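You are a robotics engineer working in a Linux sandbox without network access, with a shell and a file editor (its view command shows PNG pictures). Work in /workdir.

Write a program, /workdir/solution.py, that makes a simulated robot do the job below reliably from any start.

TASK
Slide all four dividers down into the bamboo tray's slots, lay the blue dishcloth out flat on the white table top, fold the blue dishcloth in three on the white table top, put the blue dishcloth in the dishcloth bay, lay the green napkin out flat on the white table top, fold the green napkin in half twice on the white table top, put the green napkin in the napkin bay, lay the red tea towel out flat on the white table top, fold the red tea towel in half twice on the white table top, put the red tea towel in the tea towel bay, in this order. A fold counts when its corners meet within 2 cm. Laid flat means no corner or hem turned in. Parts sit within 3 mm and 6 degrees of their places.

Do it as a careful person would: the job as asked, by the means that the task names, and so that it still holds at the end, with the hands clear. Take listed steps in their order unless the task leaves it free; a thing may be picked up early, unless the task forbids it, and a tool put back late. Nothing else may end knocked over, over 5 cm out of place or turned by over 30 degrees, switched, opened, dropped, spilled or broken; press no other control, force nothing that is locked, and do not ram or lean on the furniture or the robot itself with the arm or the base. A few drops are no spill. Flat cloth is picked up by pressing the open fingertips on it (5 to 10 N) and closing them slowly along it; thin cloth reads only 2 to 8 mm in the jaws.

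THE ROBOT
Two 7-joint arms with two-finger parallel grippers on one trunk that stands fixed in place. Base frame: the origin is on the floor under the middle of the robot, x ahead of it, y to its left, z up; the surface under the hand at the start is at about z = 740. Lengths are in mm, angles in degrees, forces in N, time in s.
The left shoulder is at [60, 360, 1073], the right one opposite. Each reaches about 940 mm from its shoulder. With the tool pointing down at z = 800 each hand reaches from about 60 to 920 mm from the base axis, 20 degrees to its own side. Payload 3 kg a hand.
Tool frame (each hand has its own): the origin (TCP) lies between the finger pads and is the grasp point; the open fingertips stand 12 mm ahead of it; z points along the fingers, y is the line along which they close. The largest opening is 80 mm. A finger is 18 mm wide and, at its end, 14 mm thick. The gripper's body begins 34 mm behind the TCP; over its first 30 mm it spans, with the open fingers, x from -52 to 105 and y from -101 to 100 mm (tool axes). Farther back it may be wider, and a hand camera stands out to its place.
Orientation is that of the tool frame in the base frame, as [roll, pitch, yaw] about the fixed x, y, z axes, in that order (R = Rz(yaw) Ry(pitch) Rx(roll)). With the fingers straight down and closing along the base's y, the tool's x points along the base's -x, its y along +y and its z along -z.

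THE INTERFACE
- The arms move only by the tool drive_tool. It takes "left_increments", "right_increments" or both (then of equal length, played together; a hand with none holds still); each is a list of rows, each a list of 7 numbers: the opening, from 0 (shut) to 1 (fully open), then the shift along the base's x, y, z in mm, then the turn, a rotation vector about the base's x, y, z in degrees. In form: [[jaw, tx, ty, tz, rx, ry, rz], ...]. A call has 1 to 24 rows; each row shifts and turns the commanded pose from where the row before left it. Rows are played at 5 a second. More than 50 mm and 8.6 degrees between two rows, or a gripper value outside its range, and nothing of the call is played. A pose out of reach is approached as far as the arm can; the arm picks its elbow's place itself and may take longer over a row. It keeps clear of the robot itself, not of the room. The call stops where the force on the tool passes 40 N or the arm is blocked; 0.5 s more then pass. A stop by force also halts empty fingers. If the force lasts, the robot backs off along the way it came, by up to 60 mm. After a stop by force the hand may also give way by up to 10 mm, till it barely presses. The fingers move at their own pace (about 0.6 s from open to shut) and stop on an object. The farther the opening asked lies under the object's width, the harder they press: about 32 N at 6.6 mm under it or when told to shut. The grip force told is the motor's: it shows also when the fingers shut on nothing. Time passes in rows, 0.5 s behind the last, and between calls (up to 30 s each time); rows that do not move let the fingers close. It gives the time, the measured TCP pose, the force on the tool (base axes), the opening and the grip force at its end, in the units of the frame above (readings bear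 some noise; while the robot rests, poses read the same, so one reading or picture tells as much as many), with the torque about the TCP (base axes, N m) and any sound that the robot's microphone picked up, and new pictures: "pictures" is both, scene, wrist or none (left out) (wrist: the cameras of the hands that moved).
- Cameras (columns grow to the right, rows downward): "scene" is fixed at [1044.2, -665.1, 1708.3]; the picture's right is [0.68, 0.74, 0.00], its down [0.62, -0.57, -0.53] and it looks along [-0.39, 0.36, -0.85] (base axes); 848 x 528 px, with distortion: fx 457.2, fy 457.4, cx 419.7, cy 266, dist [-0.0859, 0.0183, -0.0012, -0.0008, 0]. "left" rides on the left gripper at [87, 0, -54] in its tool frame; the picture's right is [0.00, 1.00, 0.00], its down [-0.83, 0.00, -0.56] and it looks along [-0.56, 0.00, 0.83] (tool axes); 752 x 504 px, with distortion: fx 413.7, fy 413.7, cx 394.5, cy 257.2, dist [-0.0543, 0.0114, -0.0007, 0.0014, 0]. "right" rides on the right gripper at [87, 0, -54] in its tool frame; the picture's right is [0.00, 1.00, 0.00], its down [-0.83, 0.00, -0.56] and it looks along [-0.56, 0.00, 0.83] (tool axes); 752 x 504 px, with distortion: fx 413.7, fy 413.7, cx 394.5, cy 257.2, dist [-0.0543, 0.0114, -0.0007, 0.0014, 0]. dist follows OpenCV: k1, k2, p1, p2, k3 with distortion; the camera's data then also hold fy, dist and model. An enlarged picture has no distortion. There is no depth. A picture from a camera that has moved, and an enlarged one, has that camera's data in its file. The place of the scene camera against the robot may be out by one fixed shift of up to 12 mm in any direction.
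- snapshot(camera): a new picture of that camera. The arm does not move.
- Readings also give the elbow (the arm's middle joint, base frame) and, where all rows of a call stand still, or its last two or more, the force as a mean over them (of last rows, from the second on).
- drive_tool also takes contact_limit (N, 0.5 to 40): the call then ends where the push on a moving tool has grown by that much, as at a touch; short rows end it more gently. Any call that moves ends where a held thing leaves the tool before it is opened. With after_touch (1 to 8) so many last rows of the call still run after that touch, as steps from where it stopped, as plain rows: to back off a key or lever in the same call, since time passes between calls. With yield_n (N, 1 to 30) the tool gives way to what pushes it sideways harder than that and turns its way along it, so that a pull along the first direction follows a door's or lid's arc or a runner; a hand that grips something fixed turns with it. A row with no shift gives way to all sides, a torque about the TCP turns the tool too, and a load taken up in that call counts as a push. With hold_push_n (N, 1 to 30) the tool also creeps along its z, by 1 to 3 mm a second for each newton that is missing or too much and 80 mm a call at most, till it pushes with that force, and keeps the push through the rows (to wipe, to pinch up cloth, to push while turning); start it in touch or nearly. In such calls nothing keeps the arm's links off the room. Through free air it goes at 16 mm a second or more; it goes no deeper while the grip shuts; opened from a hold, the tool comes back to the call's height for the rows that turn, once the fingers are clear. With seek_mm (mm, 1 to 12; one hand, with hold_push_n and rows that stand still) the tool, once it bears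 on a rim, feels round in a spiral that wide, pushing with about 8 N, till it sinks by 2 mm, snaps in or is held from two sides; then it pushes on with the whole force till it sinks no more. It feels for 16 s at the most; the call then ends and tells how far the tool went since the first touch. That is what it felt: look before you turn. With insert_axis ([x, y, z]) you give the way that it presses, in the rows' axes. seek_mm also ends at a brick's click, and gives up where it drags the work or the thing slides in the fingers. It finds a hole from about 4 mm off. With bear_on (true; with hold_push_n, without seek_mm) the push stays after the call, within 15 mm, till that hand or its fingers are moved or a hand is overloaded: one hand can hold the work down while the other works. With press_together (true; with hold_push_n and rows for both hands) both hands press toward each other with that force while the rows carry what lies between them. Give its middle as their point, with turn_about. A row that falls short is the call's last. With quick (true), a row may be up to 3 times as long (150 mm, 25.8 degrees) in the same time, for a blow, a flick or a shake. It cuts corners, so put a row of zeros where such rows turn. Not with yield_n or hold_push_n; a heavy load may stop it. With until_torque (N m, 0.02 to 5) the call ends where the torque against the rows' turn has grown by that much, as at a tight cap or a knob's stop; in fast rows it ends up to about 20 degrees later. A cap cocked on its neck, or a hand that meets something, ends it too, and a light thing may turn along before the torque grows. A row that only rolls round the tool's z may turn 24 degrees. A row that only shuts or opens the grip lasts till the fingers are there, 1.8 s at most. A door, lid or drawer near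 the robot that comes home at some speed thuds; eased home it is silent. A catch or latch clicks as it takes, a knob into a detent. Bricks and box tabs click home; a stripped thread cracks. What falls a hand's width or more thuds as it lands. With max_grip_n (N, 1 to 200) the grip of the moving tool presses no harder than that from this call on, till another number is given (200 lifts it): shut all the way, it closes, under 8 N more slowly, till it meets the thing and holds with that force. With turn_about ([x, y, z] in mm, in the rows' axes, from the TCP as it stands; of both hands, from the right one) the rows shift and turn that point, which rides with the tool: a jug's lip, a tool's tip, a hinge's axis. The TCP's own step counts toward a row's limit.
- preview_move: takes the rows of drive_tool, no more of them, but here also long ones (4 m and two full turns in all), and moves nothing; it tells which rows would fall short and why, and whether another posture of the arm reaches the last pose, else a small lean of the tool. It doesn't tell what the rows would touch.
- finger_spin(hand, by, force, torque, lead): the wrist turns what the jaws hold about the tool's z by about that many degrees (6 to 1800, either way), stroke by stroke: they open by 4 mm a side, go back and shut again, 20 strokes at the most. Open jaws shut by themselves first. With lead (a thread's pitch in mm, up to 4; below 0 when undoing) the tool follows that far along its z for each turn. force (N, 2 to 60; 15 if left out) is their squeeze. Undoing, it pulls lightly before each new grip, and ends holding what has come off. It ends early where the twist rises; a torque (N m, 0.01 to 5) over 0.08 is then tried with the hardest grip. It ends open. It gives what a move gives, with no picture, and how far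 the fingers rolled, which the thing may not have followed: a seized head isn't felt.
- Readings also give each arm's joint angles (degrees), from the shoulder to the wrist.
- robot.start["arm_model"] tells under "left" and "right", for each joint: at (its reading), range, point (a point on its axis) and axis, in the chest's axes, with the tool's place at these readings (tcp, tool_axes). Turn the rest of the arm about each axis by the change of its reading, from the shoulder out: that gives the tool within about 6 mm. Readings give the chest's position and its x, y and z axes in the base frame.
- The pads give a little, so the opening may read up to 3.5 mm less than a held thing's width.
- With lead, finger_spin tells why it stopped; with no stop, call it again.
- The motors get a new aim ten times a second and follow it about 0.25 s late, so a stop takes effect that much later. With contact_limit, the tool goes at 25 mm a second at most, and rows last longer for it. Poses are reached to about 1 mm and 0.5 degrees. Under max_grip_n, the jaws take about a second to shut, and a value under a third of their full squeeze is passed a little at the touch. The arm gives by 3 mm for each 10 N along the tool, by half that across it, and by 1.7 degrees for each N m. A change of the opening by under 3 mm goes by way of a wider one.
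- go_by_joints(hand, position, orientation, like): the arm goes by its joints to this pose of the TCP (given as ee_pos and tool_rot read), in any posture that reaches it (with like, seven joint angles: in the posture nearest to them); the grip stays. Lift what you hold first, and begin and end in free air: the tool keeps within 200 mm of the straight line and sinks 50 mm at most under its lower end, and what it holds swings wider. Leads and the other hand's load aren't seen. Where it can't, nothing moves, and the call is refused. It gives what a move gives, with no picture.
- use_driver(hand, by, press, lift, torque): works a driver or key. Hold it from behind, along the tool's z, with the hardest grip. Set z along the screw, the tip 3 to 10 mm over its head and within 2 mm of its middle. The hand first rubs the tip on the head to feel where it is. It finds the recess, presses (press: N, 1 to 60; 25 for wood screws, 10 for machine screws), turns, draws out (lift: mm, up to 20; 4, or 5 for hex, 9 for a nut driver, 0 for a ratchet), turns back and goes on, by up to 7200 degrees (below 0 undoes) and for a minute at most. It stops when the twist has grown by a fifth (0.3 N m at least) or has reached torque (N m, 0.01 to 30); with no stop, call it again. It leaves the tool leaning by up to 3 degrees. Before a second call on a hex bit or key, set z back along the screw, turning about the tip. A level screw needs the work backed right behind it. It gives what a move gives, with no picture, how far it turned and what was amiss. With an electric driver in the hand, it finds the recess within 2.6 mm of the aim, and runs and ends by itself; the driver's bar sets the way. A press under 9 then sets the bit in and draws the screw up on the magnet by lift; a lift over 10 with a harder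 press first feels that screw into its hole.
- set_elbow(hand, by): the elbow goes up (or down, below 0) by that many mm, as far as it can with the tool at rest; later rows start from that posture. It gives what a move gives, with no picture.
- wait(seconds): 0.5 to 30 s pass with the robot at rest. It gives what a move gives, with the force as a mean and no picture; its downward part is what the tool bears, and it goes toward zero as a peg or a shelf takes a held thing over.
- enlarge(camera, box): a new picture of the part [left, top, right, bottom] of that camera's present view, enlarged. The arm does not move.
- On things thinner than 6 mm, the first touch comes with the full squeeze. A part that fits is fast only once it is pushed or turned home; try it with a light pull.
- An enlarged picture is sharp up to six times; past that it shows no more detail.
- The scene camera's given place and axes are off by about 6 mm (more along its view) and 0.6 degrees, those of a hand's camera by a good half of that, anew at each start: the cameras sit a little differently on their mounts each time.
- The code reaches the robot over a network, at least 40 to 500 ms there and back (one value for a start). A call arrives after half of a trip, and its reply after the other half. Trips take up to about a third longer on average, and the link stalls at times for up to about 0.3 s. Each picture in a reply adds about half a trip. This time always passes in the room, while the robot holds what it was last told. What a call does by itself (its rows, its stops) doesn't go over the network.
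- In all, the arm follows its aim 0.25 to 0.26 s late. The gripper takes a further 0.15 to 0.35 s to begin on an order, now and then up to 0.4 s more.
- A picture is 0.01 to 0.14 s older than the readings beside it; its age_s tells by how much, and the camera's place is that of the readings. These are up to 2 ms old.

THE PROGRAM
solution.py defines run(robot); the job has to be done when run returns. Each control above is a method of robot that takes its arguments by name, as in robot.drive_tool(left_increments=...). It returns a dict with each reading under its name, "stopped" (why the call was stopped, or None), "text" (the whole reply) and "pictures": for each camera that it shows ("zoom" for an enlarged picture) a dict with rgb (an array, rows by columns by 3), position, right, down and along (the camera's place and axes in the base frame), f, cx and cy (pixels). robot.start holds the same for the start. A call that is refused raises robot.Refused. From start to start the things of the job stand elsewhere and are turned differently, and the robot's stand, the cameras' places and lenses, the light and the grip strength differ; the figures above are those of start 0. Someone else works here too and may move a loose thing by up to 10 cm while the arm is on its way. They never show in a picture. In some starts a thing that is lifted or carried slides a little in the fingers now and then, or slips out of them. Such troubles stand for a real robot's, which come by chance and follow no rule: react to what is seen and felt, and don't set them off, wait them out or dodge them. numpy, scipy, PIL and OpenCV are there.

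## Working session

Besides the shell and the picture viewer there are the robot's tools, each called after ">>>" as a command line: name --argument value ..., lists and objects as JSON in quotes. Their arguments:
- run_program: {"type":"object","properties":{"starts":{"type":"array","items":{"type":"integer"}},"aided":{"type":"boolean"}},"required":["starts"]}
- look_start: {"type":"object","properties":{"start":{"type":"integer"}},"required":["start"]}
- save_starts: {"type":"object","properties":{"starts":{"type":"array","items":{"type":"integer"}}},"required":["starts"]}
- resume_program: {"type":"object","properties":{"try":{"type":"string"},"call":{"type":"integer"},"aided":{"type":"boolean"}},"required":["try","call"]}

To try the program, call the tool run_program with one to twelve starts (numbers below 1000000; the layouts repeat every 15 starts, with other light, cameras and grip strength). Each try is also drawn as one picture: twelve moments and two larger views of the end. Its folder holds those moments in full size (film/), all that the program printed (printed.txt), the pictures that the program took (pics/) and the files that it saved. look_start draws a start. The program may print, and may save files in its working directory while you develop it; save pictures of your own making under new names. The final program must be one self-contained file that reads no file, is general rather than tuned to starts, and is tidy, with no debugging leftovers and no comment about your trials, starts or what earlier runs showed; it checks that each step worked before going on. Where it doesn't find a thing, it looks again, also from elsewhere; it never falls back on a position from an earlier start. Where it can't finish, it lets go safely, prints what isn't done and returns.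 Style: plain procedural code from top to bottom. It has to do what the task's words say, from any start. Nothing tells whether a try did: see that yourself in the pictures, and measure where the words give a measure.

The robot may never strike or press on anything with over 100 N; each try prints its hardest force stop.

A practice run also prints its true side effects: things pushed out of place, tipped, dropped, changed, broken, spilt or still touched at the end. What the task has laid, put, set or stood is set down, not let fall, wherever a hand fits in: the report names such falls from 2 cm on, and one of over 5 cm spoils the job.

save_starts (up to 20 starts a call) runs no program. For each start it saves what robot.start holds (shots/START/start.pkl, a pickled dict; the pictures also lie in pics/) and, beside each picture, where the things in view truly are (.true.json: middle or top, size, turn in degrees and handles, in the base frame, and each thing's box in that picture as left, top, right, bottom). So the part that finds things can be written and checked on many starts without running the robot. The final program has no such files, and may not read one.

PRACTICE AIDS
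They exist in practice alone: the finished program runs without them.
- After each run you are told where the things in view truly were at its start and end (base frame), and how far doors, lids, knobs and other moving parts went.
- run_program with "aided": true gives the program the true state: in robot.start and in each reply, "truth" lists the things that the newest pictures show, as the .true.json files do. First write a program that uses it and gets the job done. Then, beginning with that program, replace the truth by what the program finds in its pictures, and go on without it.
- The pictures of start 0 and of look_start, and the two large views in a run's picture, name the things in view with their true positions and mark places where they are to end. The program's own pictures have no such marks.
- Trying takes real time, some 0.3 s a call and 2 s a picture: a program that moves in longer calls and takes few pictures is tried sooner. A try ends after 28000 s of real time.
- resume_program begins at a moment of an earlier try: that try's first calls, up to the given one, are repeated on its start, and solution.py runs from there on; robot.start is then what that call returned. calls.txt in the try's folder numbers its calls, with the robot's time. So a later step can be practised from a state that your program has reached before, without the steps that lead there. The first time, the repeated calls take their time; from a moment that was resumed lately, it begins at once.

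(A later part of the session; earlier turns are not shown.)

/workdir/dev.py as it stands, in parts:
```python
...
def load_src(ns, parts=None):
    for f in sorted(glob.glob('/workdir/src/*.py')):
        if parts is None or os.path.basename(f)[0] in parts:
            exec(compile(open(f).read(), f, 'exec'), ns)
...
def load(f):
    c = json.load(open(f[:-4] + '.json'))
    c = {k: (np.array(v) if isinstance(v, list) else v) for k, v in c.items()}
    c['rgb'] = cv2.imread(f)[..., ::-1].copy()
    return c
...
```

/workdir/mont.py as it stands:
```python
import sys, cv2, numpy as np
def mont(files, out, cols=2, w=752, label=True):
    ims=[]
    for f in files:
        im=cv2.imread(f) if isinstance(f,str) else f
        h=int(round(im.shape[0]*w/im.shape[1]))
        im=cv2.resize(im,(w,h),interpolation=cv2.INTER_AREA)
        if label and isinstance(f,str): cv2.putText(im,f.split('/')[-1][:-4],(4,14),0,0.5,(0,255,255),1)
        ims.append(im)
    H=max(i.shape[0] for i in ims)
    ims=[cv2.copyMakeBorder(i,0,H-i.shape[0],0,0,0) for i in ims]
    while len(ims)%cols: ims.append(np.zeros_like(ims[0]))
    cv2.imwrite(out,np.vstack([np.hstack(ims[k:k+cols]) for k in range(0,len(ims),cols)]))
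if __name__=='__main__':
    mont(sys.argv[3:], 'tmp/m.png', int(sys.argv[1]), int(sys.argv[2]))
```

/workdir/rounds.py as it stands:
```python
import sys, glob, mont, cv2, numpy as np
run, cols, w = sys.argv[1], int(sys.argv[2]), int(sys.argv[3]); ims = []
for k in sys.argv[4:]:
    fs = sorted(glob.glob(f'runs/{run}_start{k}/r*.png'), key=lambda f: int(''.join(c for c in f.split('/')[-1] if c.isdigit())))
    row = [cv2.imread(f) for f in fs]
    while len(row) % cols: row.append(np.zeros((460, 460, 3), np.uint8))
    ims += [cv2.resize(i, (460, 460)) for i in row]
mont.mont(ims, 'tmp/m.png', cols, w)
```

View /workdir/tmp/m.png

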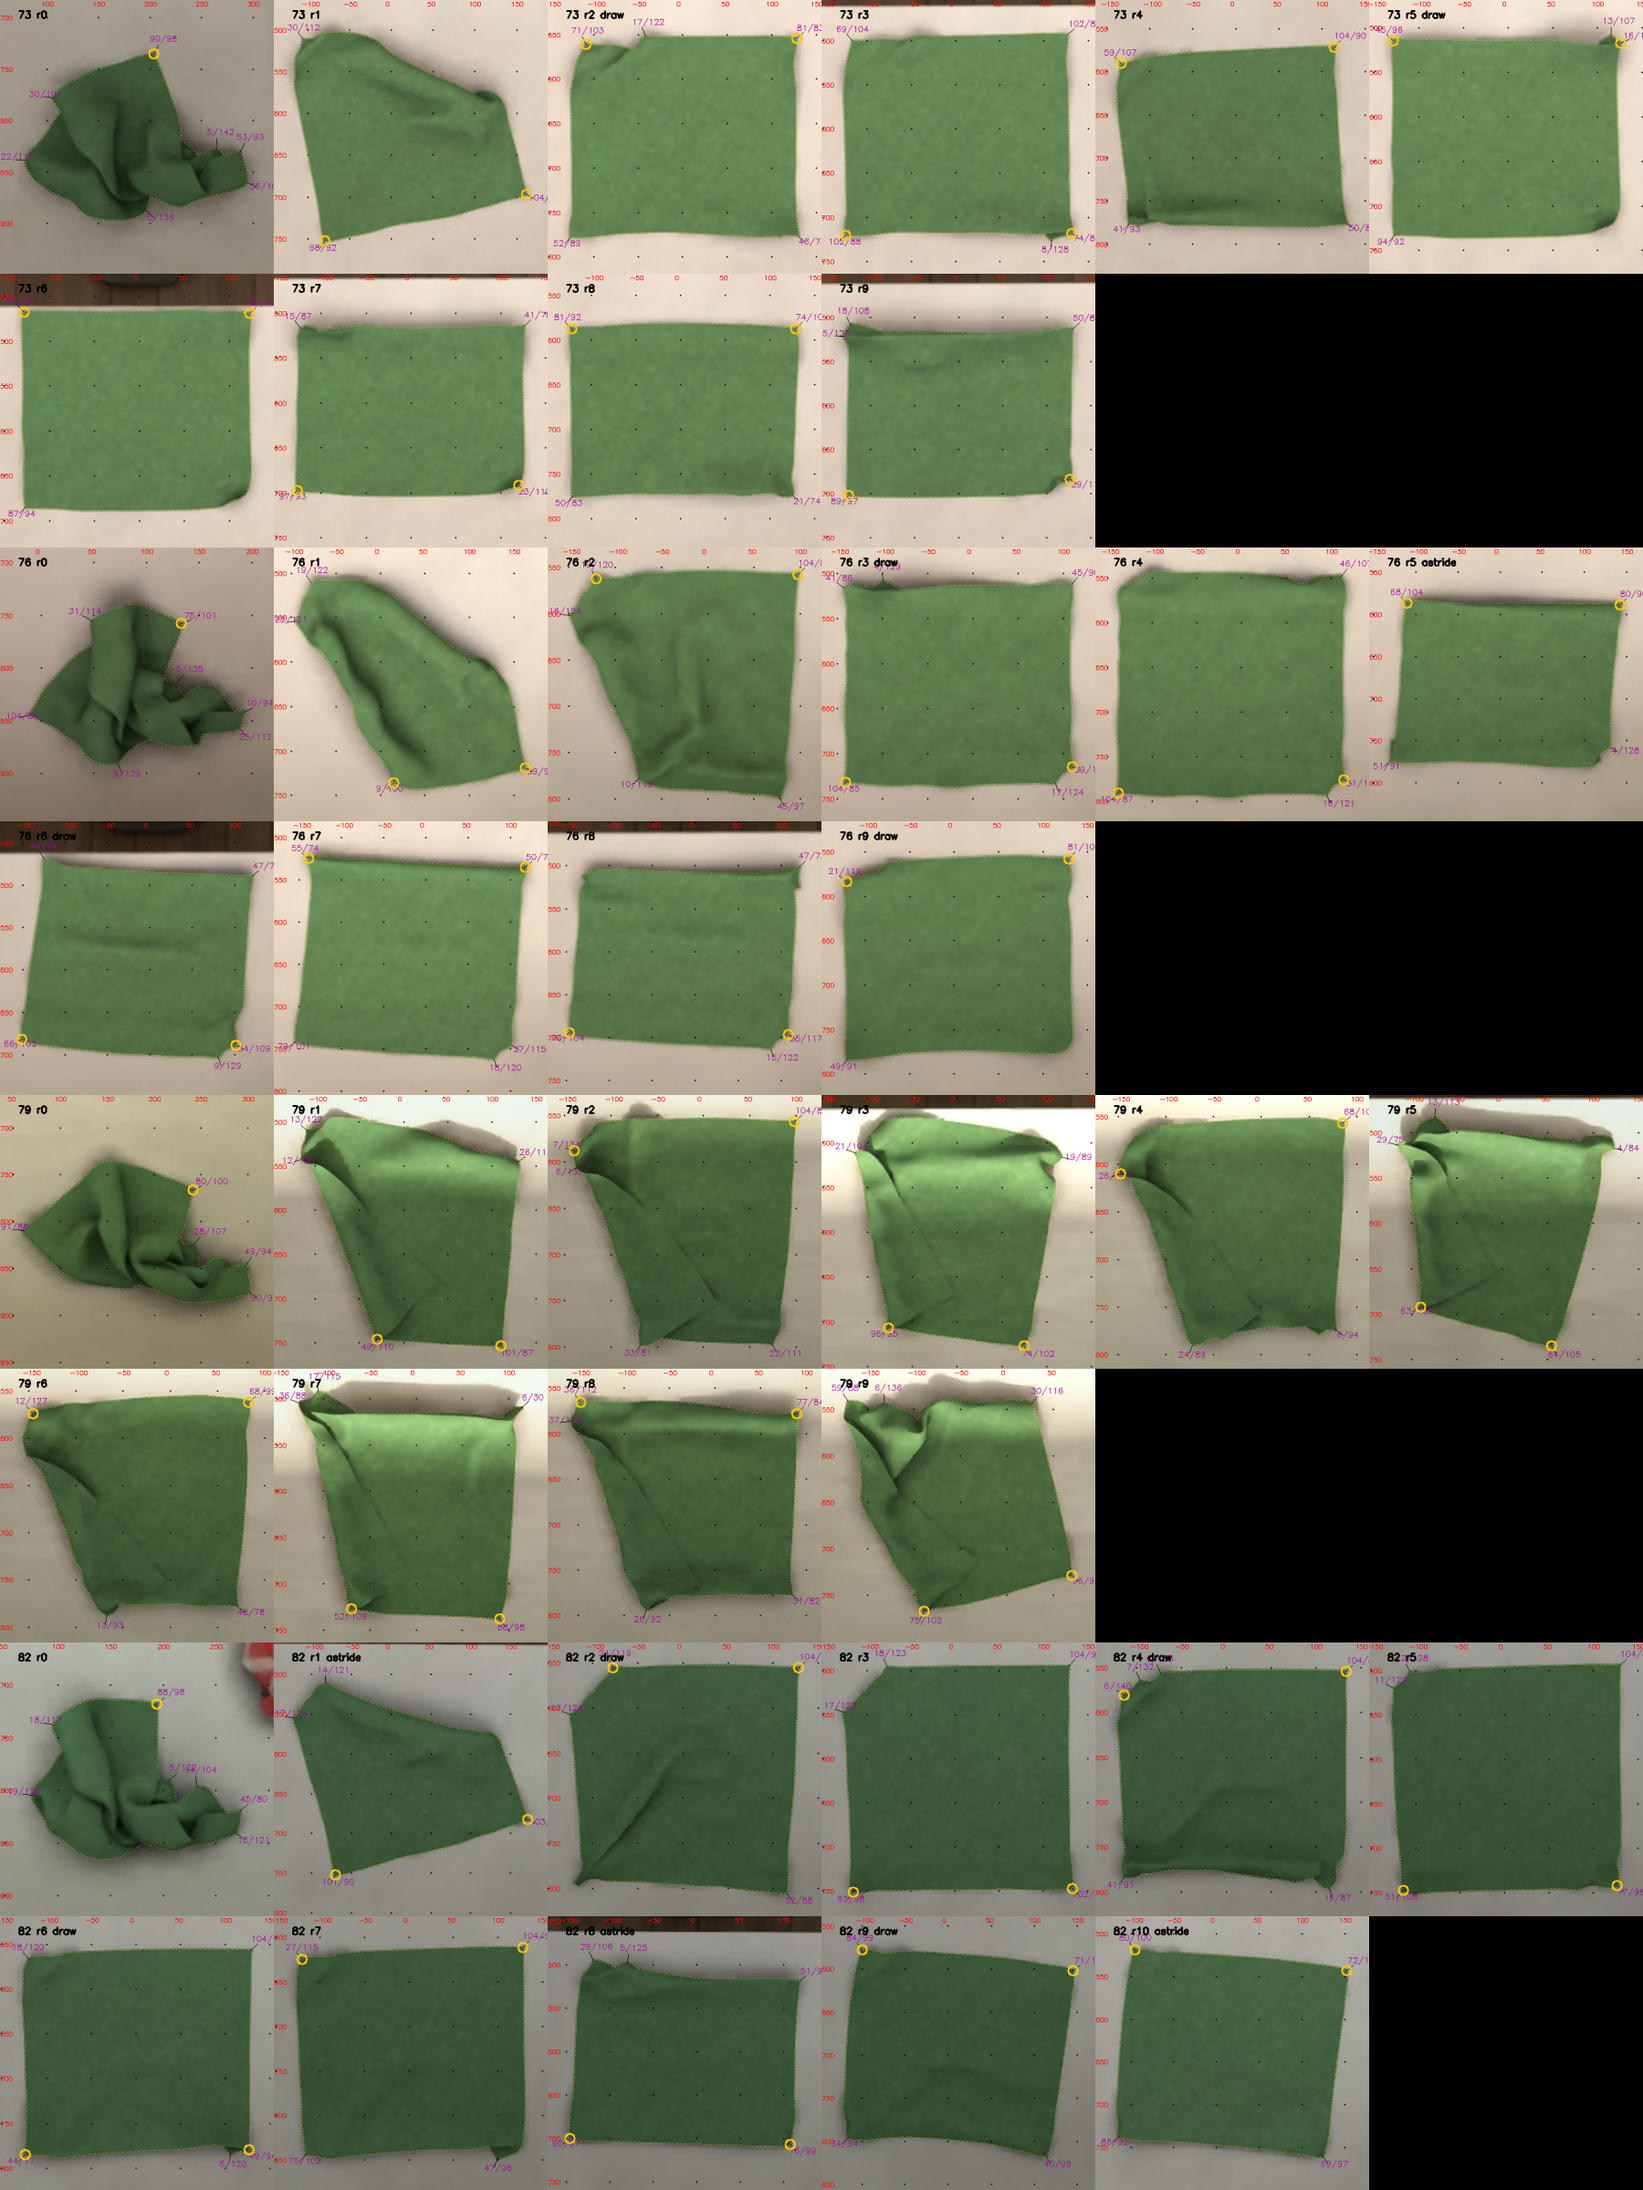

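```bash
cd /workdir && python3 rounds.py 015 6 300 74 77 80 83; for k in 74 77 80 83; do echo == $k; grep -v "calibrated\|left [0-9]" runs/015_start$k/notes.txt | sed 's/np.float64//g; s/np.int64//g; s/stopped in row.*//' | cut -c1-125 | grep -v "grip\|laid\|drawn\|short\|pinch .42, 42. 0" ; done
```

```text
== 74
[24] red tea towel variant 0 77.6
[25] round 0 81.4 share 0.18 [ 99.13 247.73  58.07 227.48] [30.27 14.88]
[29] pinch [42] 0 [761.9   6.4] [759.7   7.3   6.3] 7.3
[30] hung 3.4 None
[34] round 1 112.3 share 0.31 [229.74 124.01 402.59 131.8 ] [26.75 46.42]
[38] pinch [(42), (42)] 0 [755.1   6.9 755.1   7.4] [755.2   6.9   4.2 755.2   6.9   8. ] 7.7
[40] stretched 311 347 [(3.1, -1.9), (2.4, 2.5)] 
[44] round 2 145.0 share 0.565 [204.11 368.33 107.68 340.06] [23.45 13.77]
[50] stretched 336 347 [(2.3, -2.6), (2.3, 3.4)] 
[54] round 3 173.0 share 0.851 [225.96 362.85 219.76 376.55] [10.66  6.04]
[61] round 4 188.8 share 0.866 [223.7  368.06 226.4  375.93] [13.18  4.62]
[67] stretched 346 348 [(2.2, -3.3), (2.8, 2.7)] 
[71] round 5 219.2 share 0.774 [198.62 365.37 197.97 376.35] [21.03  6.35]
[77] stretched 356 358 [(2.1, -1.3), (2.8, 1.5)] 
[81] round 6 250.0 share 0.774 [207.33 376.03 195.72 371.66] [16.38  7.87]
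[87] stretched 351 346 [(2.5, -3.4), (3.0, 3.9)] 
[91] round 7 279.4 share 0.78 [196.4  366.89 203.49 378.88] [20.96  7.3 ]
[97] stretched 359 361 [(2.9, -0.8), (3.7, 2.0)] 
[101] round 8 311.1 share 0.783 [213.52 376.92 193.98 369.76] [11.32  7.72]
== 77
[31] red tea towel variant 1 79.5
[32] round 0 83.0 share 0.223 [177.27 196.65 177.27 196.65] [72.9  99.03]
[36] pinch [42] 0 [756.9   5.2] [756.7   7.3   0.1] 2.4
[39] round 1 99.5 share 0.235 [180.23 211.84 180.23 211.84] [ 81.68 108.9 ]
[43] pinch [(52)] 0 [756.9   7.1] [757.    7.2   5.7] 7.0
[44] hung 3.4 None
[48] round 2 128.3 share 0.438 [182.94 418.21 182.94 418.21] [ 88.43 123.9 ]
[52] pinch [(42), (42)] 0 [753.6   6.4 755.1   6.8] [753.8   8.    2.2 755.2   6.1   4.2] 7.4
[54] stretched 277 289 [(2.2, -2.4), (3.1, 2.9)] 
[58] round 3 157.2 share 0.378 [152.59 408.47 152.59 408.47] [57.36 71.16]
[64] stretched 309 340 [(4.7, 0.0), (2.6, 1.2)] 
[68] round 4 187.6 share 0.77 [237.81 363.14 172.87 365.04] [17.92  7.32]
[75] round 5 210.4 share 0.759 [236.71 366.72 168.78 357.88] [18.03  8.66]
[79] pinch [(52), (52)] 0 [754.5   6.8 754.8   7.1] [755.4   8.3  11.4 755.4   8.3   2.7] 3.8
[81] stretched 335 342 [(4.2, -1.5), (2.7, 1.1)] 
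[85] round 6 235.0 share 0.69 [196.42 369.28 171.47 354.29] [17.75  8.57]
[91] stretched 350 359 [(2.4, -2.0), (2.6, 2.0)] 
[95] round 7 259.8 share 0.8 [206.65 370.82 207.36 375.25] [19.58 11.45]
[101] stretched 353 350 [(2.2, -2.7), (11.6, 2.9)] 
[105] round 8 284.1 share 0.821 [232.04 362.5  206.8  373.41] [26.51 37.64]
[112] round 9 300.6 share 0.815 [231.55 368.96 201.73 375.51] [26.55 36.95]
== 80
[23] red tea towel variant 2 78.1
[24] round 0 81.7 share 0.182 [110.26 232.51  52.32 228.23] [23.18 27.75]
[28] pinch [42] 0 [756.7   6.6] [756.6   6.5   3.7] 7.2
[29] hung 2.8 None
[33] round 1 110.2 share 0.414 [113.84 316.74 143.24 335.81] [29.63 19.04]
[37] pinch [(42), (42)] 0 [753.6   8.4 753.9   6.3] [753.8   8.9   1.9 754.1   5.7   2. ] 5.9
[39] stretched 290 399 [(1.9, -1.0), (2.0, 1.8)] 
[43] round 2 141.3 share 0.57 [220.63 447.15 223.12 184.59] [29.88 20.92]
[48] give up [0.3, 2.6] 
[52] round 3 165.2 share 0.597 [251.92 440.56  54.62 366.55] [26.35 38.53]
[57] give up [0.0, 1.7] 
[61] round 4 187.6 share 0.529 [194.58 440.26  86.64 376.53] [30.36 57.09]
[67] stretched 350 360 [(2.0, -1.3), (2.8, 1.3)] 
[71] round 5 214.1 share 0.722 [106.79 376.01 264.66 396.85] [18.87 13.  ]
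[77] stretched 348 354 [(2.4, -2.3), (2.5, 1.7)] 
[81] round 6 239.6 share 0.779 [191.22 366.91 215.3  370.81] [7.95 4.4 ]
[86] give up [1.6, 0.0] 
[90] round 7 262.5 share 0.699 [190.14 369.81 194.57 333.13] [37.28 12.9 ]
[95] give up [0.1, 2.5] 
[99] round 8 285.9 share 0.547 [ 73.83 344.79 245.66 331.21] [30.46 17.28]
[105] stretched 341 356 [(1.9, -1.9), (3.0, 2.4)] 
[109] round 9 317.8 share 0.527 [157.96 251.41 207.98 393.23] [25.66 25.48]
== 83
[35] red tea towel variant 3 93.0
[36] round 0 96.8 share 0.181 [102.21 246.29  78.15 186.64] [15.86 13.83]
[40] pinch [42] 0 [758.1   5.5] [757.6   5.9   4.1] 2.3
[41] hung 4.1 None
[45] round 1 120.7 share 0.382 [362.27 166.96 380.34  68.6 ] [27.54 51.15]
[49] pinch [(42), (42)] 0 [754.3   7.8 754.9   6. ] [754.4   8.2   2.9 755.2   6.3   4.5] 2.5
[51] stretched 308 337 [(2.9, -2.5), (4.2, 3.0)] 
[55] round 2 144.9 share 0.46 [213.51 418.59 213.51 418.59] [105.77 157.88]
[61] stretched 226 236 [(1.9, -1.1), (2.7, 1.6)] 
[68] round 3 177.2 share 0.846 [330.39 249.84 307.61 263.55] [21.24  7.96]
[75] round 4 191.6 share 0.993 [370.97 262.45 369.31 256.74] [13.62  3.57]
[81] stretched 305 321 [(2.6, -3.0), (1.6, 3.4)] 
[85] round 5 218.1 share 0.649 [366.3  267.53 366.3  267.53] [123.38 171.16]
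[89] pinch [42] 0 [753.9   8. ] [754.    6.6   0. ] 2.7
[92] round 6 235.3 share 0.661 [371.61 268.2  371.61 268.2 ] [121.67 172.81]
[96] pinch [(42), (42)] 0 [753.9   7.3 754.3   8.6] [753.9   6.9   2.5 754.4   7.8   4. ] 8.0
[98] stretched 328 351 [(2.5, -2.9), (4.0, 1.7)] 
[102] round 7 267.7 share 0.607 [270.03 370.76 270.03 370.76] [134.19 187.83]
[108] stretched 317 320 [(1.8, -2.4), (2.7, 1.7)] 
[112] round 8 298.8 share 0.832 [217.89 360.37 230.68 363.88] [22.94 29.83]
[118] round 9 312.7 share 0.838 [226.   364.54 218.51 367.83] [22.38 29.02]
```

View /workdir/tmp/m.png

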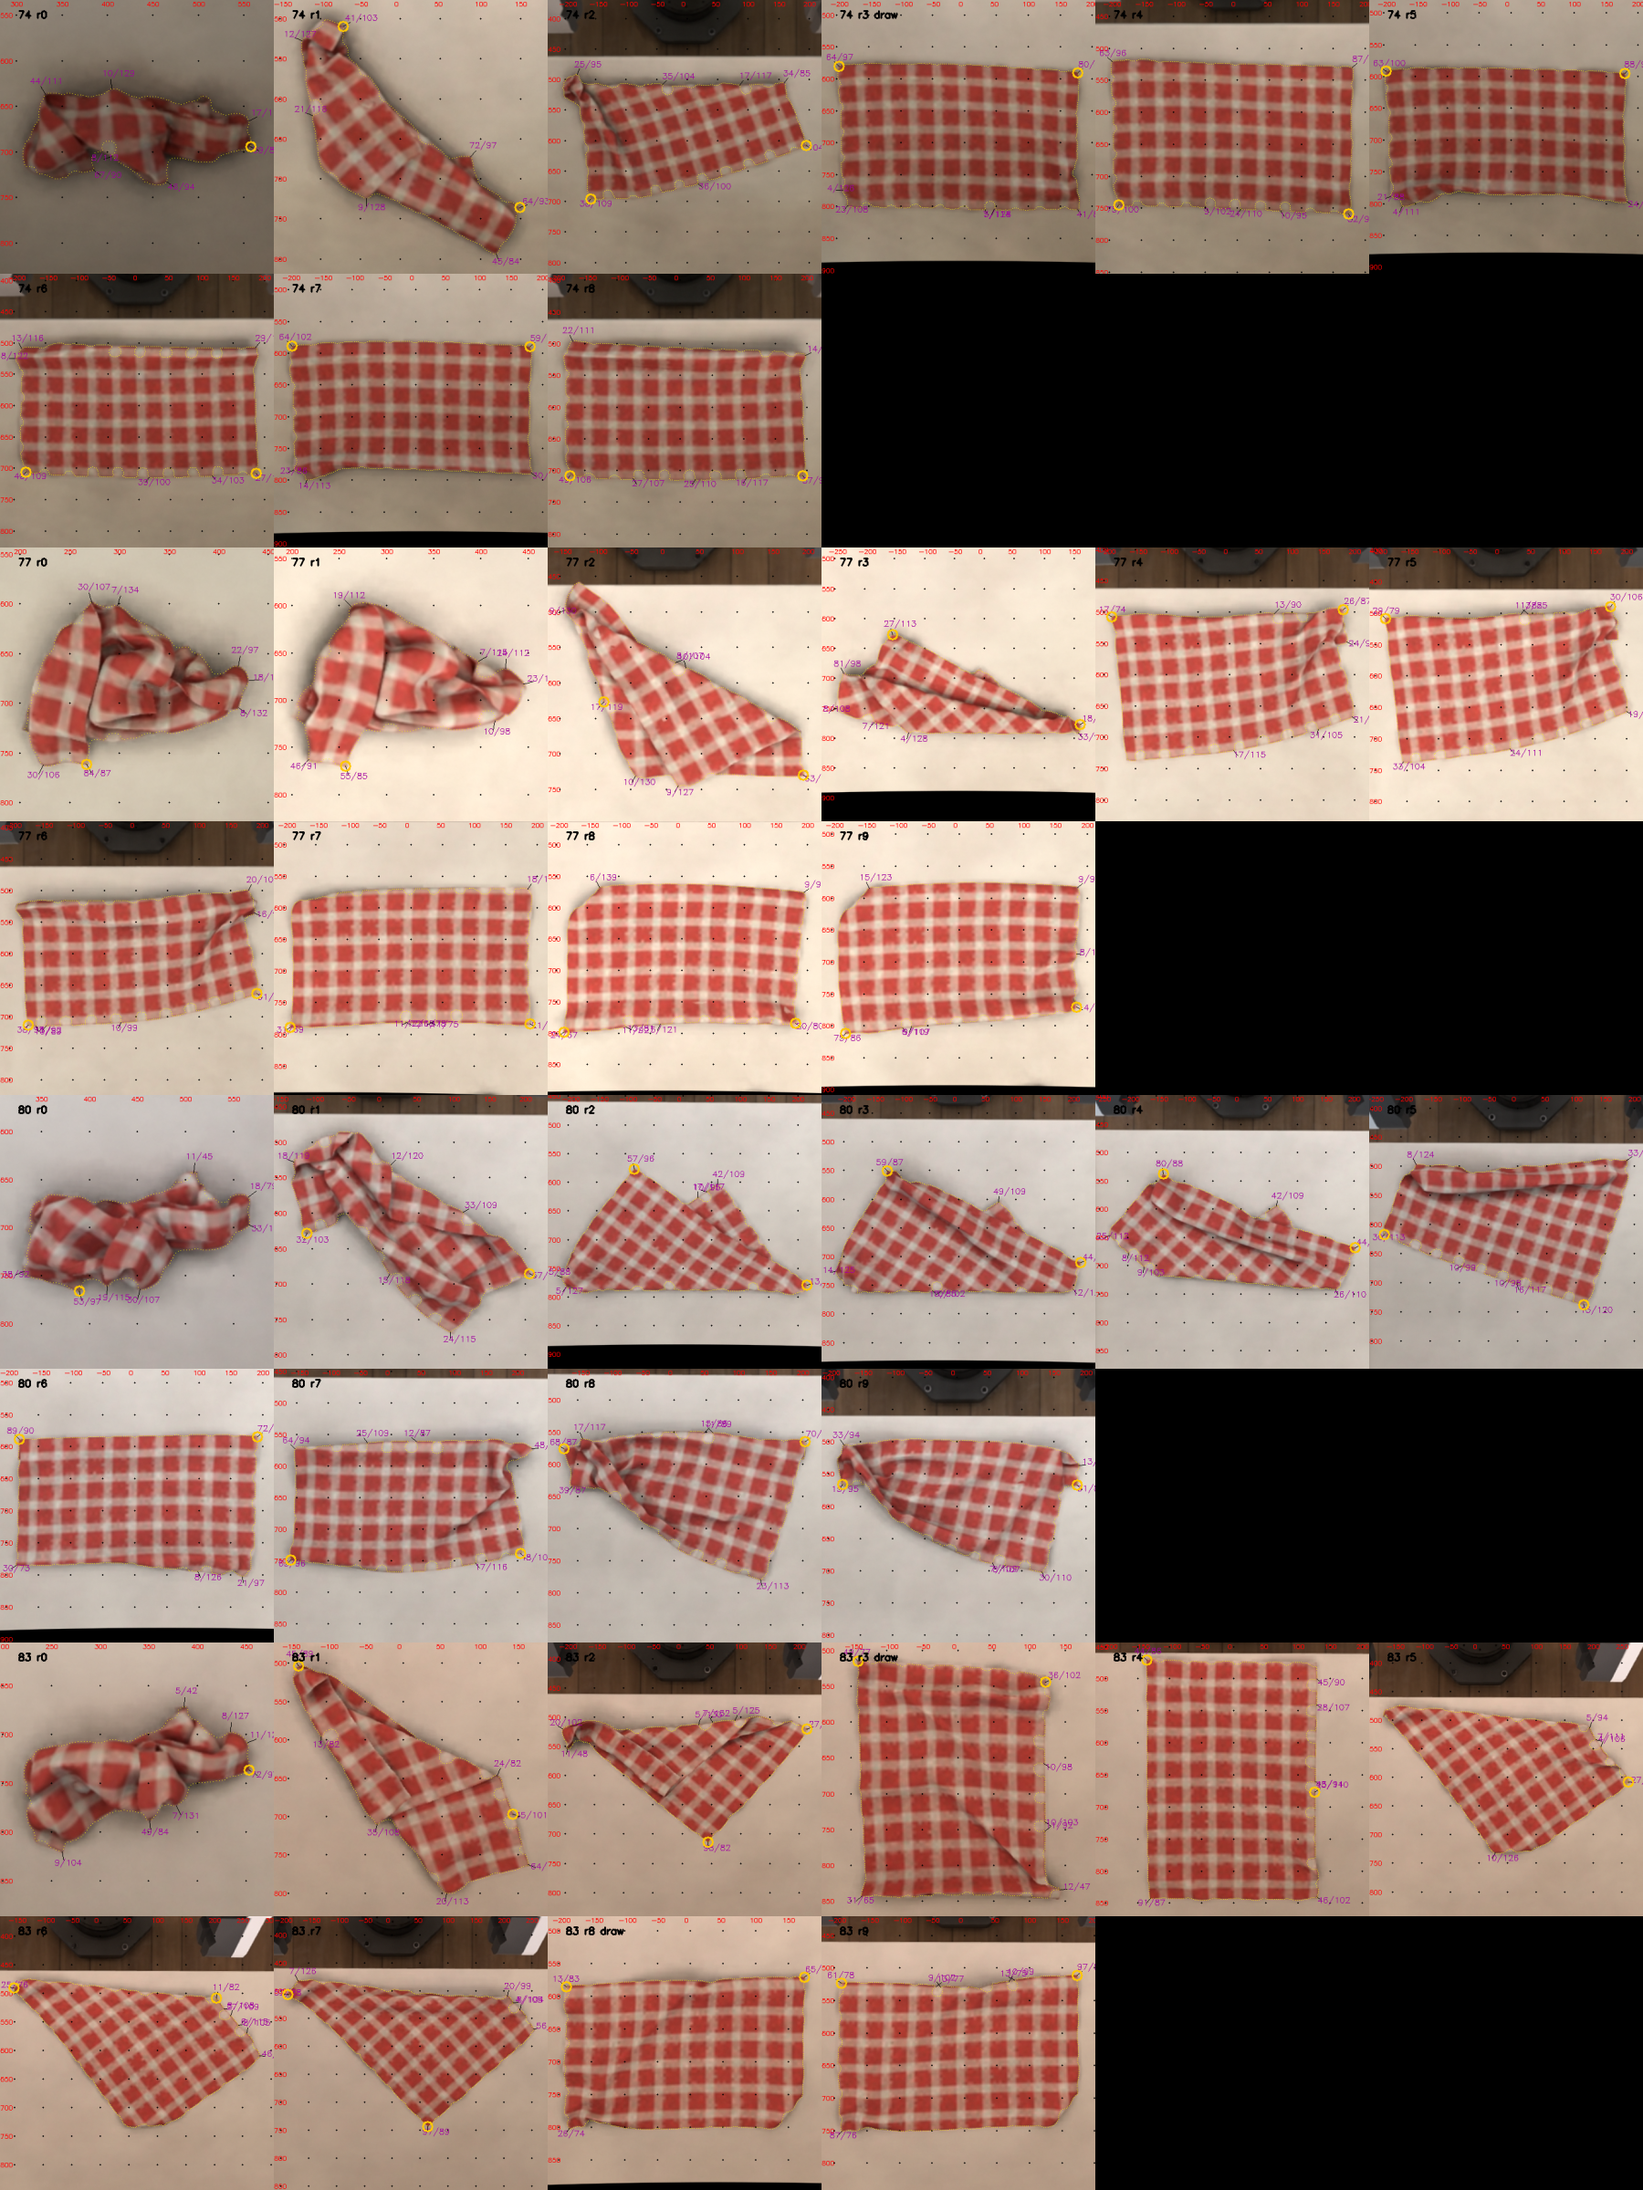

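```bash
cd /workdir && cat > crop.py <<'E'
import sys, glob, json, numpy as np, cv2, dev, mont
ns={}; dev.load_src(ns)
def high(run):
    out=[]
    for f in sorted(glob.glob(f'runs/{run}/pics/*_left.png')+glob.glob(f'runs/{run}/pics/*_right.png')):
        m=json.load(open(f[:-4]+'.json'))
        if m['along'][2]<-0.98 and m['position'][2]>1090 and abs(m['right'][1])>0.99 and abs(m['position'][1])<200 and m['position'][0]>500: out.append(f)
    return out
def crop(f,x,y,h=50):
    im=dev.top(ns,dev.load(f),(x-h,x+h,y-h,y+h),742,2*h/300,False)
    g=cv2.cvtColor(im,cv2.COLOR_BGR2GRAY).astype(float); m=np.percentile(g,30)
    return cv2.resize(np.uint8(np.clip((im.astype(float)-0.55*m)*170/m*1.3,0,255)),(300,300))
if __name__=='__main__':
    ims=[]
    for a in sys.argv[1:]:
        run,rng,x,y=a.split(':'); fs=high(run)
        for i in rng.split(','):
            im=crop(fs[int(i)],float(x),float(y),75); cv2.putText(im,run[-2:]+' '+fs[int(i)].split('/')[-1][:3],(3,15),0,0.5,(0,0,255),1); ims.append(im)
    mont.mont(ims,'tmp/m.png',5,300)
E
python3 - <<'E'
import crop
for r in ('82','73','76'): print(r,[f.split('/')[-1][:-4] for f in crop.high('015_start'+r)])
E
```

```text
82 ['035_left', '048_right', '065_right', '074_right', '086_right', '094_right', '106_right', '113_right', '125_right', '137_right', '144_right']
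73 ['037_left', '049_right', '063_right', '070_right', '083_right', '095_right', '102_right', '114_right', '126_right', '137_right']
76 ['045_left', '058_right', '071_right', '084_right', '091_right', '104_right', '116_right', '122_right', '134_right', '145_right']
```

```bash
cd /workdir && python3 crop.py 015_start82:0,1,3,5,6:570:-90 015_start73:1,2,3,4:760:90 015_start73:6:680:90 015_start76:2,5,6,7:700:80 015_start76:3:770:80
```

```text
(no output)
```

View /workdir/tmp/m.png

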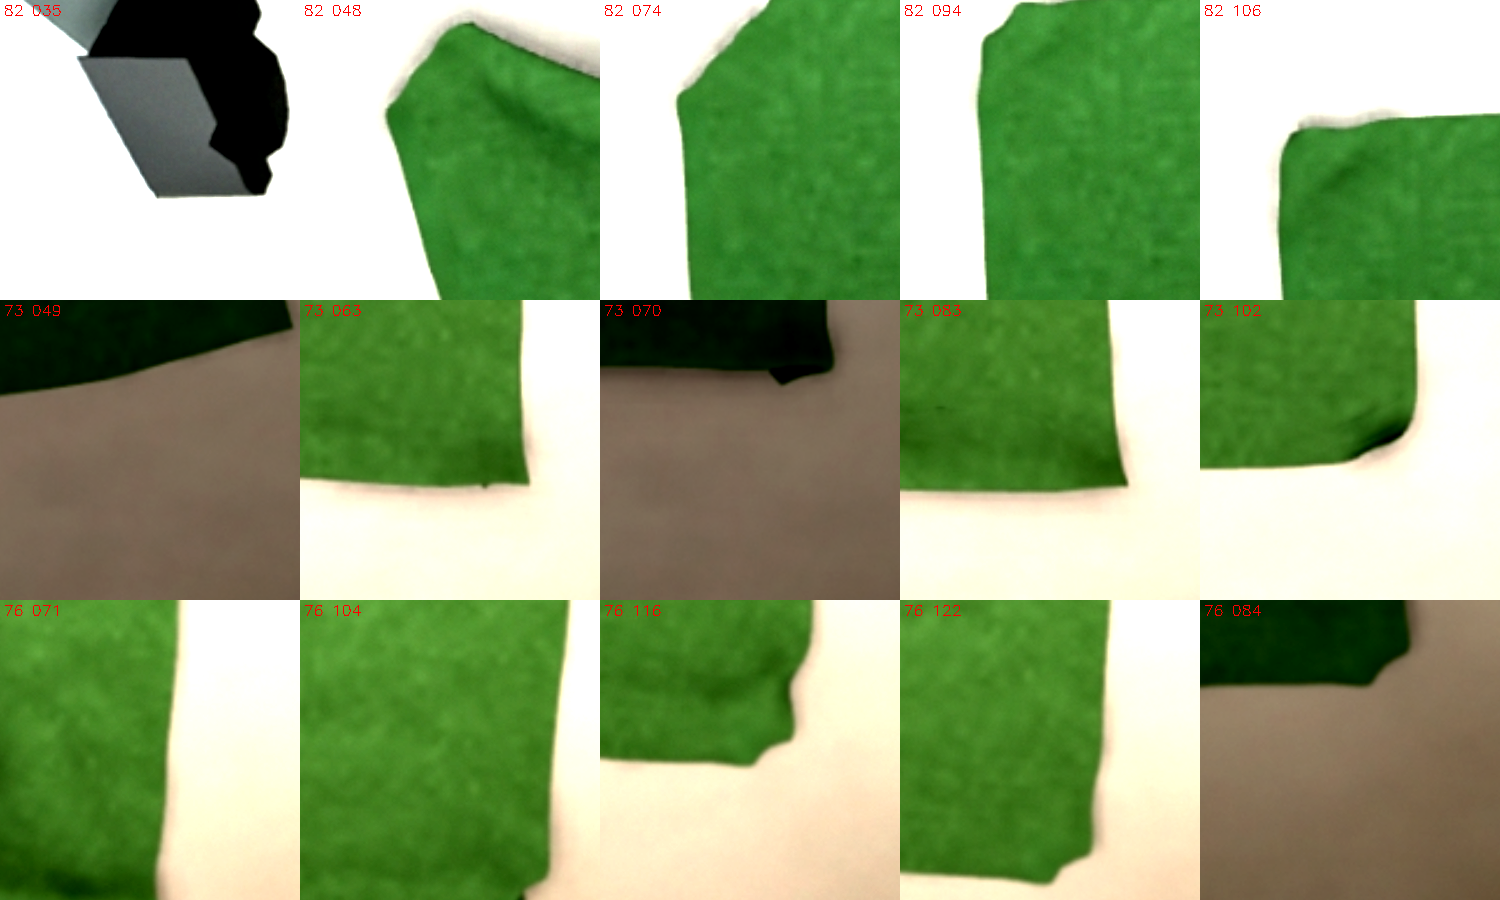

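```bash
cd /workdir && cut -c1-60 runs/014_start53/calls.log; for k in 72 73 74; do tail -1 runs/015_start$k/calls.log | cut -c1-50; done; grep -h "##" runs/015_start{73,76,79,82,74,77,80,83}/calls.log | awk '$1>36' | cut -c1-420 | sed 's/f \[[^]]*\]//g' | head -12; sed -n 39,62p runs/015_start82/calls.log | cut -c1-75
```

```text
1 real 4 sim 3.5 drive_tool rows 14 {'quick': True} | l [558
2 real 7 sim 6.4 drive_tool rows 7 {'quick': True} | l [805.
3 real 14 sim 9.2 drive_tool rows 3 {} | l [805.9, 139.7, 77
4 real 17 sim 10.6 drive_tool rows 3 {} | l [803.2, 141.1, 8
5 real 20 sim 12.8 drive_tool rows 7 {'quick': True} | l [55
6 real 24 sim 15.9 drive_tool rows 11 {'quick': True} | l [5
7 real 27 sim 18.1 drive_tool rows 3 {} | l [536.6, 113.0, 7
8 real 31 sim 19.4 drive_tool rows 3 {} | l [535.7, 109.9, 8
9 real 34 sim 22.6 drive_tool rows 11 {'quick': True} | l [5
77 real 769 sim 187.1 drive_tool rows 11 {'picture
106 real 1068 sim 302.1 drive_tool rows 8 {'pictur
101 real 1420 sim 311.1 drive_tool rows 8 {'pictur
42 real 442 sim 118.6 drive_tool rows 18 {} | l [782.8, 111.7, 762.1] [-179.7, 0.1, 44.6]  w 1.8 | r [793.3, -113.4, 760.5] [179.9, -0.3, -44.9]  w 2.4 || stops so far: 2, the hardest at 40 N ## left hand out of reach, approached as far as the arm can: row 18 (row 18: joint 1, 2 at its end (1 is at the shoulder); short by 9.0 mm and 0.0 degrees)
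82 real 816 sim 221.6 drive_tool rows 6 {'hold_push_n': 4} | l [823.5, 109.0, 757.3] [168.9, 4.0, 90.8]  w 3.8 | r [826.1, -110.8, 757.5] [-166.7, 4.0, -88.3]  w 4.2 || stops so far: 2, the hardest at 40 N ## left hand out of reach, approached as far as the arm can: row 6 (row 6: joint 1, 2 at its end (1 is at the shoulder); short by 3.0 mm and 0.0 degrees)
101 real 1042 sim 280.2 drive_tool rows 18 {} | l [786.1, 117.1, 761.6] [180.0, 0.2, 45.2]  w 2.2 | r [789.6, -119.3, 759.3] [180.0, 0.0, -44.9]  w 2.6 || stops so far: 2, the hardest at 40 N ## left hand out of reach, approached as far as the arm can: row 18 (row 18: joint 1, 2 at its end (1 is at the shoulder); short by 5.0 mm and 0.0 degrees)
62 real 820 sim 167.7 drive_tool rows 22 {} | l [811.6, 117.0, 789.3] [175.6, 3.7, 115.4]  w 1.9 | r [816.1, -118.8, 783.8] [-174.5, 1.9, -89.5]  w 2.7 ## left hand out of reach, approached as far as the arm can: row 18 (row 18: joint 1, 2 at its end (1 is at the shoulder); short by 8.0 mm and 0.0 degrees)
63 real 826 sim 168.8 drive_tool rows 5 {} | l [812.4, 118.1, 788.0] [175.5, 4.0, 115.8]  w 1.9 | r [816.1, -118.7, 782.4] [-174.2, 1.4, -89.0]  w 2.7 ## left hand out of reach, approached as far as the arm can: row 1 (row 1: joint 1, 2 at its end (1 is at the shoulder); short by 8.0 mm and 0.0 degrees)
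64 real 829 sim 169.7 drive_tool rows 5 {} | l [812.4, 117.7, 787.9] [175.6, 3.9, 115.8]  w 1.9 | r [816.1, -117.6, 783.5] [-174.2, 2.1, -89.5]  w 2.7 ## left hand out of reach, approached as far as the arm can: row 1 (row 1: joint 1, 2 at its end (1 is at the shoulder); short by 6.0 mm and 0.0 degrees)
65 real 834 sim 171.3 drive_tool rows 7 {} | l [815.1, 120.1, 787.8] [175.6, 3.9, 115.8]  w 16.9 | r [824.0, -117.6, 783.6] [-174.2, 2.1, -89.5]  w 16.7 ## left hand out of reach, approached as far as the arm can: row 2 (row 2: joint 1, 2 at its end (1 is at the shoulder); short by 4.0 mm and 0.0 degrees)
66 real 837 sim 173.1 drive_tool rows 7 {} | l [817.5, 122.6, 788.0] [175.4, 4.4, 115.8]  w 25.2 | r [829.5, -117.6, 783.0] [-174.1, 2.1, -89.5]  w 25.3 ## left hand out of reach, approached as far as the arm can: row 3 (row 3: joint 1, 2 at its end (1 is at the shoulder); short by 5.0 mm and 0.0 degrees)
39 real 403 sim 110.0 drive_tool rows 3 {'hold_push_n': 7} | l [677.7, 156.
40 real 417 sim 112.8 drive_tool rows 10 {} | l [581.4, 114.8, 1008.7] [179
41 real 422 sim 114.2 drive_tool rows 7 {'contact_limit': 2.5} | l [580.7, 
42 real 442 sim 118.6 drive_tool rows 18 {} | l [782.8, 111.7, 762.1] [-179
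43 real 468 sim 126.5 drive_tool rows 7 {} | l [782.1, 111.4, 761.4] [-179.
44 real 472 sim 127.8 drive_tool rows 2 {} | l [783.0, 111.1, 830.8] [-179.
45 real 481 sim 131.6 drive_tool rows 11 {'pictures': 'wrist', 'quick': Tru
46 real 487 sim 135.3 drive_tool rows 8 {'quick': True} | l [570.2, 110.4, 
47 real 491 sim 137.7 drive_tool rows 4 {} | l [572.6, 112.9, 762.8] [179.9
48 real 499 sim 140.2 drive_tool rows 5 {'hold_push_n': 4} | l [571.8, 113.
49 real 505 sim 141.9 drive_tool rows 5 {'hold_push_n': 4} | l [572.2, 113.
50 real 514 sim 143.9 drive_tool rows 6 {'hold_push_n': 4} | l [512.8, 115.
51 real 521 sim 145.1 drive_tool rows 2 {} | l [513.0, 115.3, 822.6] [179.9
52 real 528 sim 147.4 drive_tool rows 8 {'pictures': 'wrist', 'quick': True
53 real 534 sim 150.6 drive_tool rows 8 {'quick': True} | l [718.1, 129.3, 
54 real 536 sim 152.1 drive_tool rows 4 {} | l [722.8, 119.4, 759.5] [179.6
55 real 545 sim 154.0 drive_tool rows 5 {'hold_push_n': 7} | l [723.4, 119.
56 real 558 sim 157.0 drive_tool rows 3 {'hold_push_n': 7} | l [723.4, 119.
57 real 573 sim 159.5 drive_tool rows 9 {} | l [577.5, 114.8, 975.4] [179.8
58 real 579 sim 160.8 drive_tool rows 6 {'contact_limit': 2.5} | l [577.2, 
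59 real 602 sim 165.2 drive_tool rows 17 {} | l [759.7, 118.7, 760.1] [-179
60 real 610 sim 167.4 drive_tool rows 7 {} | l [781.0, 117.7, 761.7] [-179.
61 real 612 sim 168.5 drive_tool rows 2 {} | l [781.6, 116.5, 832.2] [-179.
62 real 623 sim 170.9 drive_tool rows 8 {'pictures': 'wrist', 'quick': True
```

```bash
cd /workdir && ls runs/015_start72/pics | tail -42 | grep png | tr '\n' ' '; python3 mont.py 3 600 $(ls runs/015_start72/pics/*.png | tail -12 | head -9)
```

```text
066_right.png 074_left.png 074_right.png 078_left.png 078_right.png 079_left.png 079_right.png 083_left.png 083_right.png 084_left.png 084_right.png 088_right.png 089_right.png 090_right.png 092_right.png 094_left.png 094_right.png 094_scene.png 100_right.png 101_left.png 101_right.png 
```

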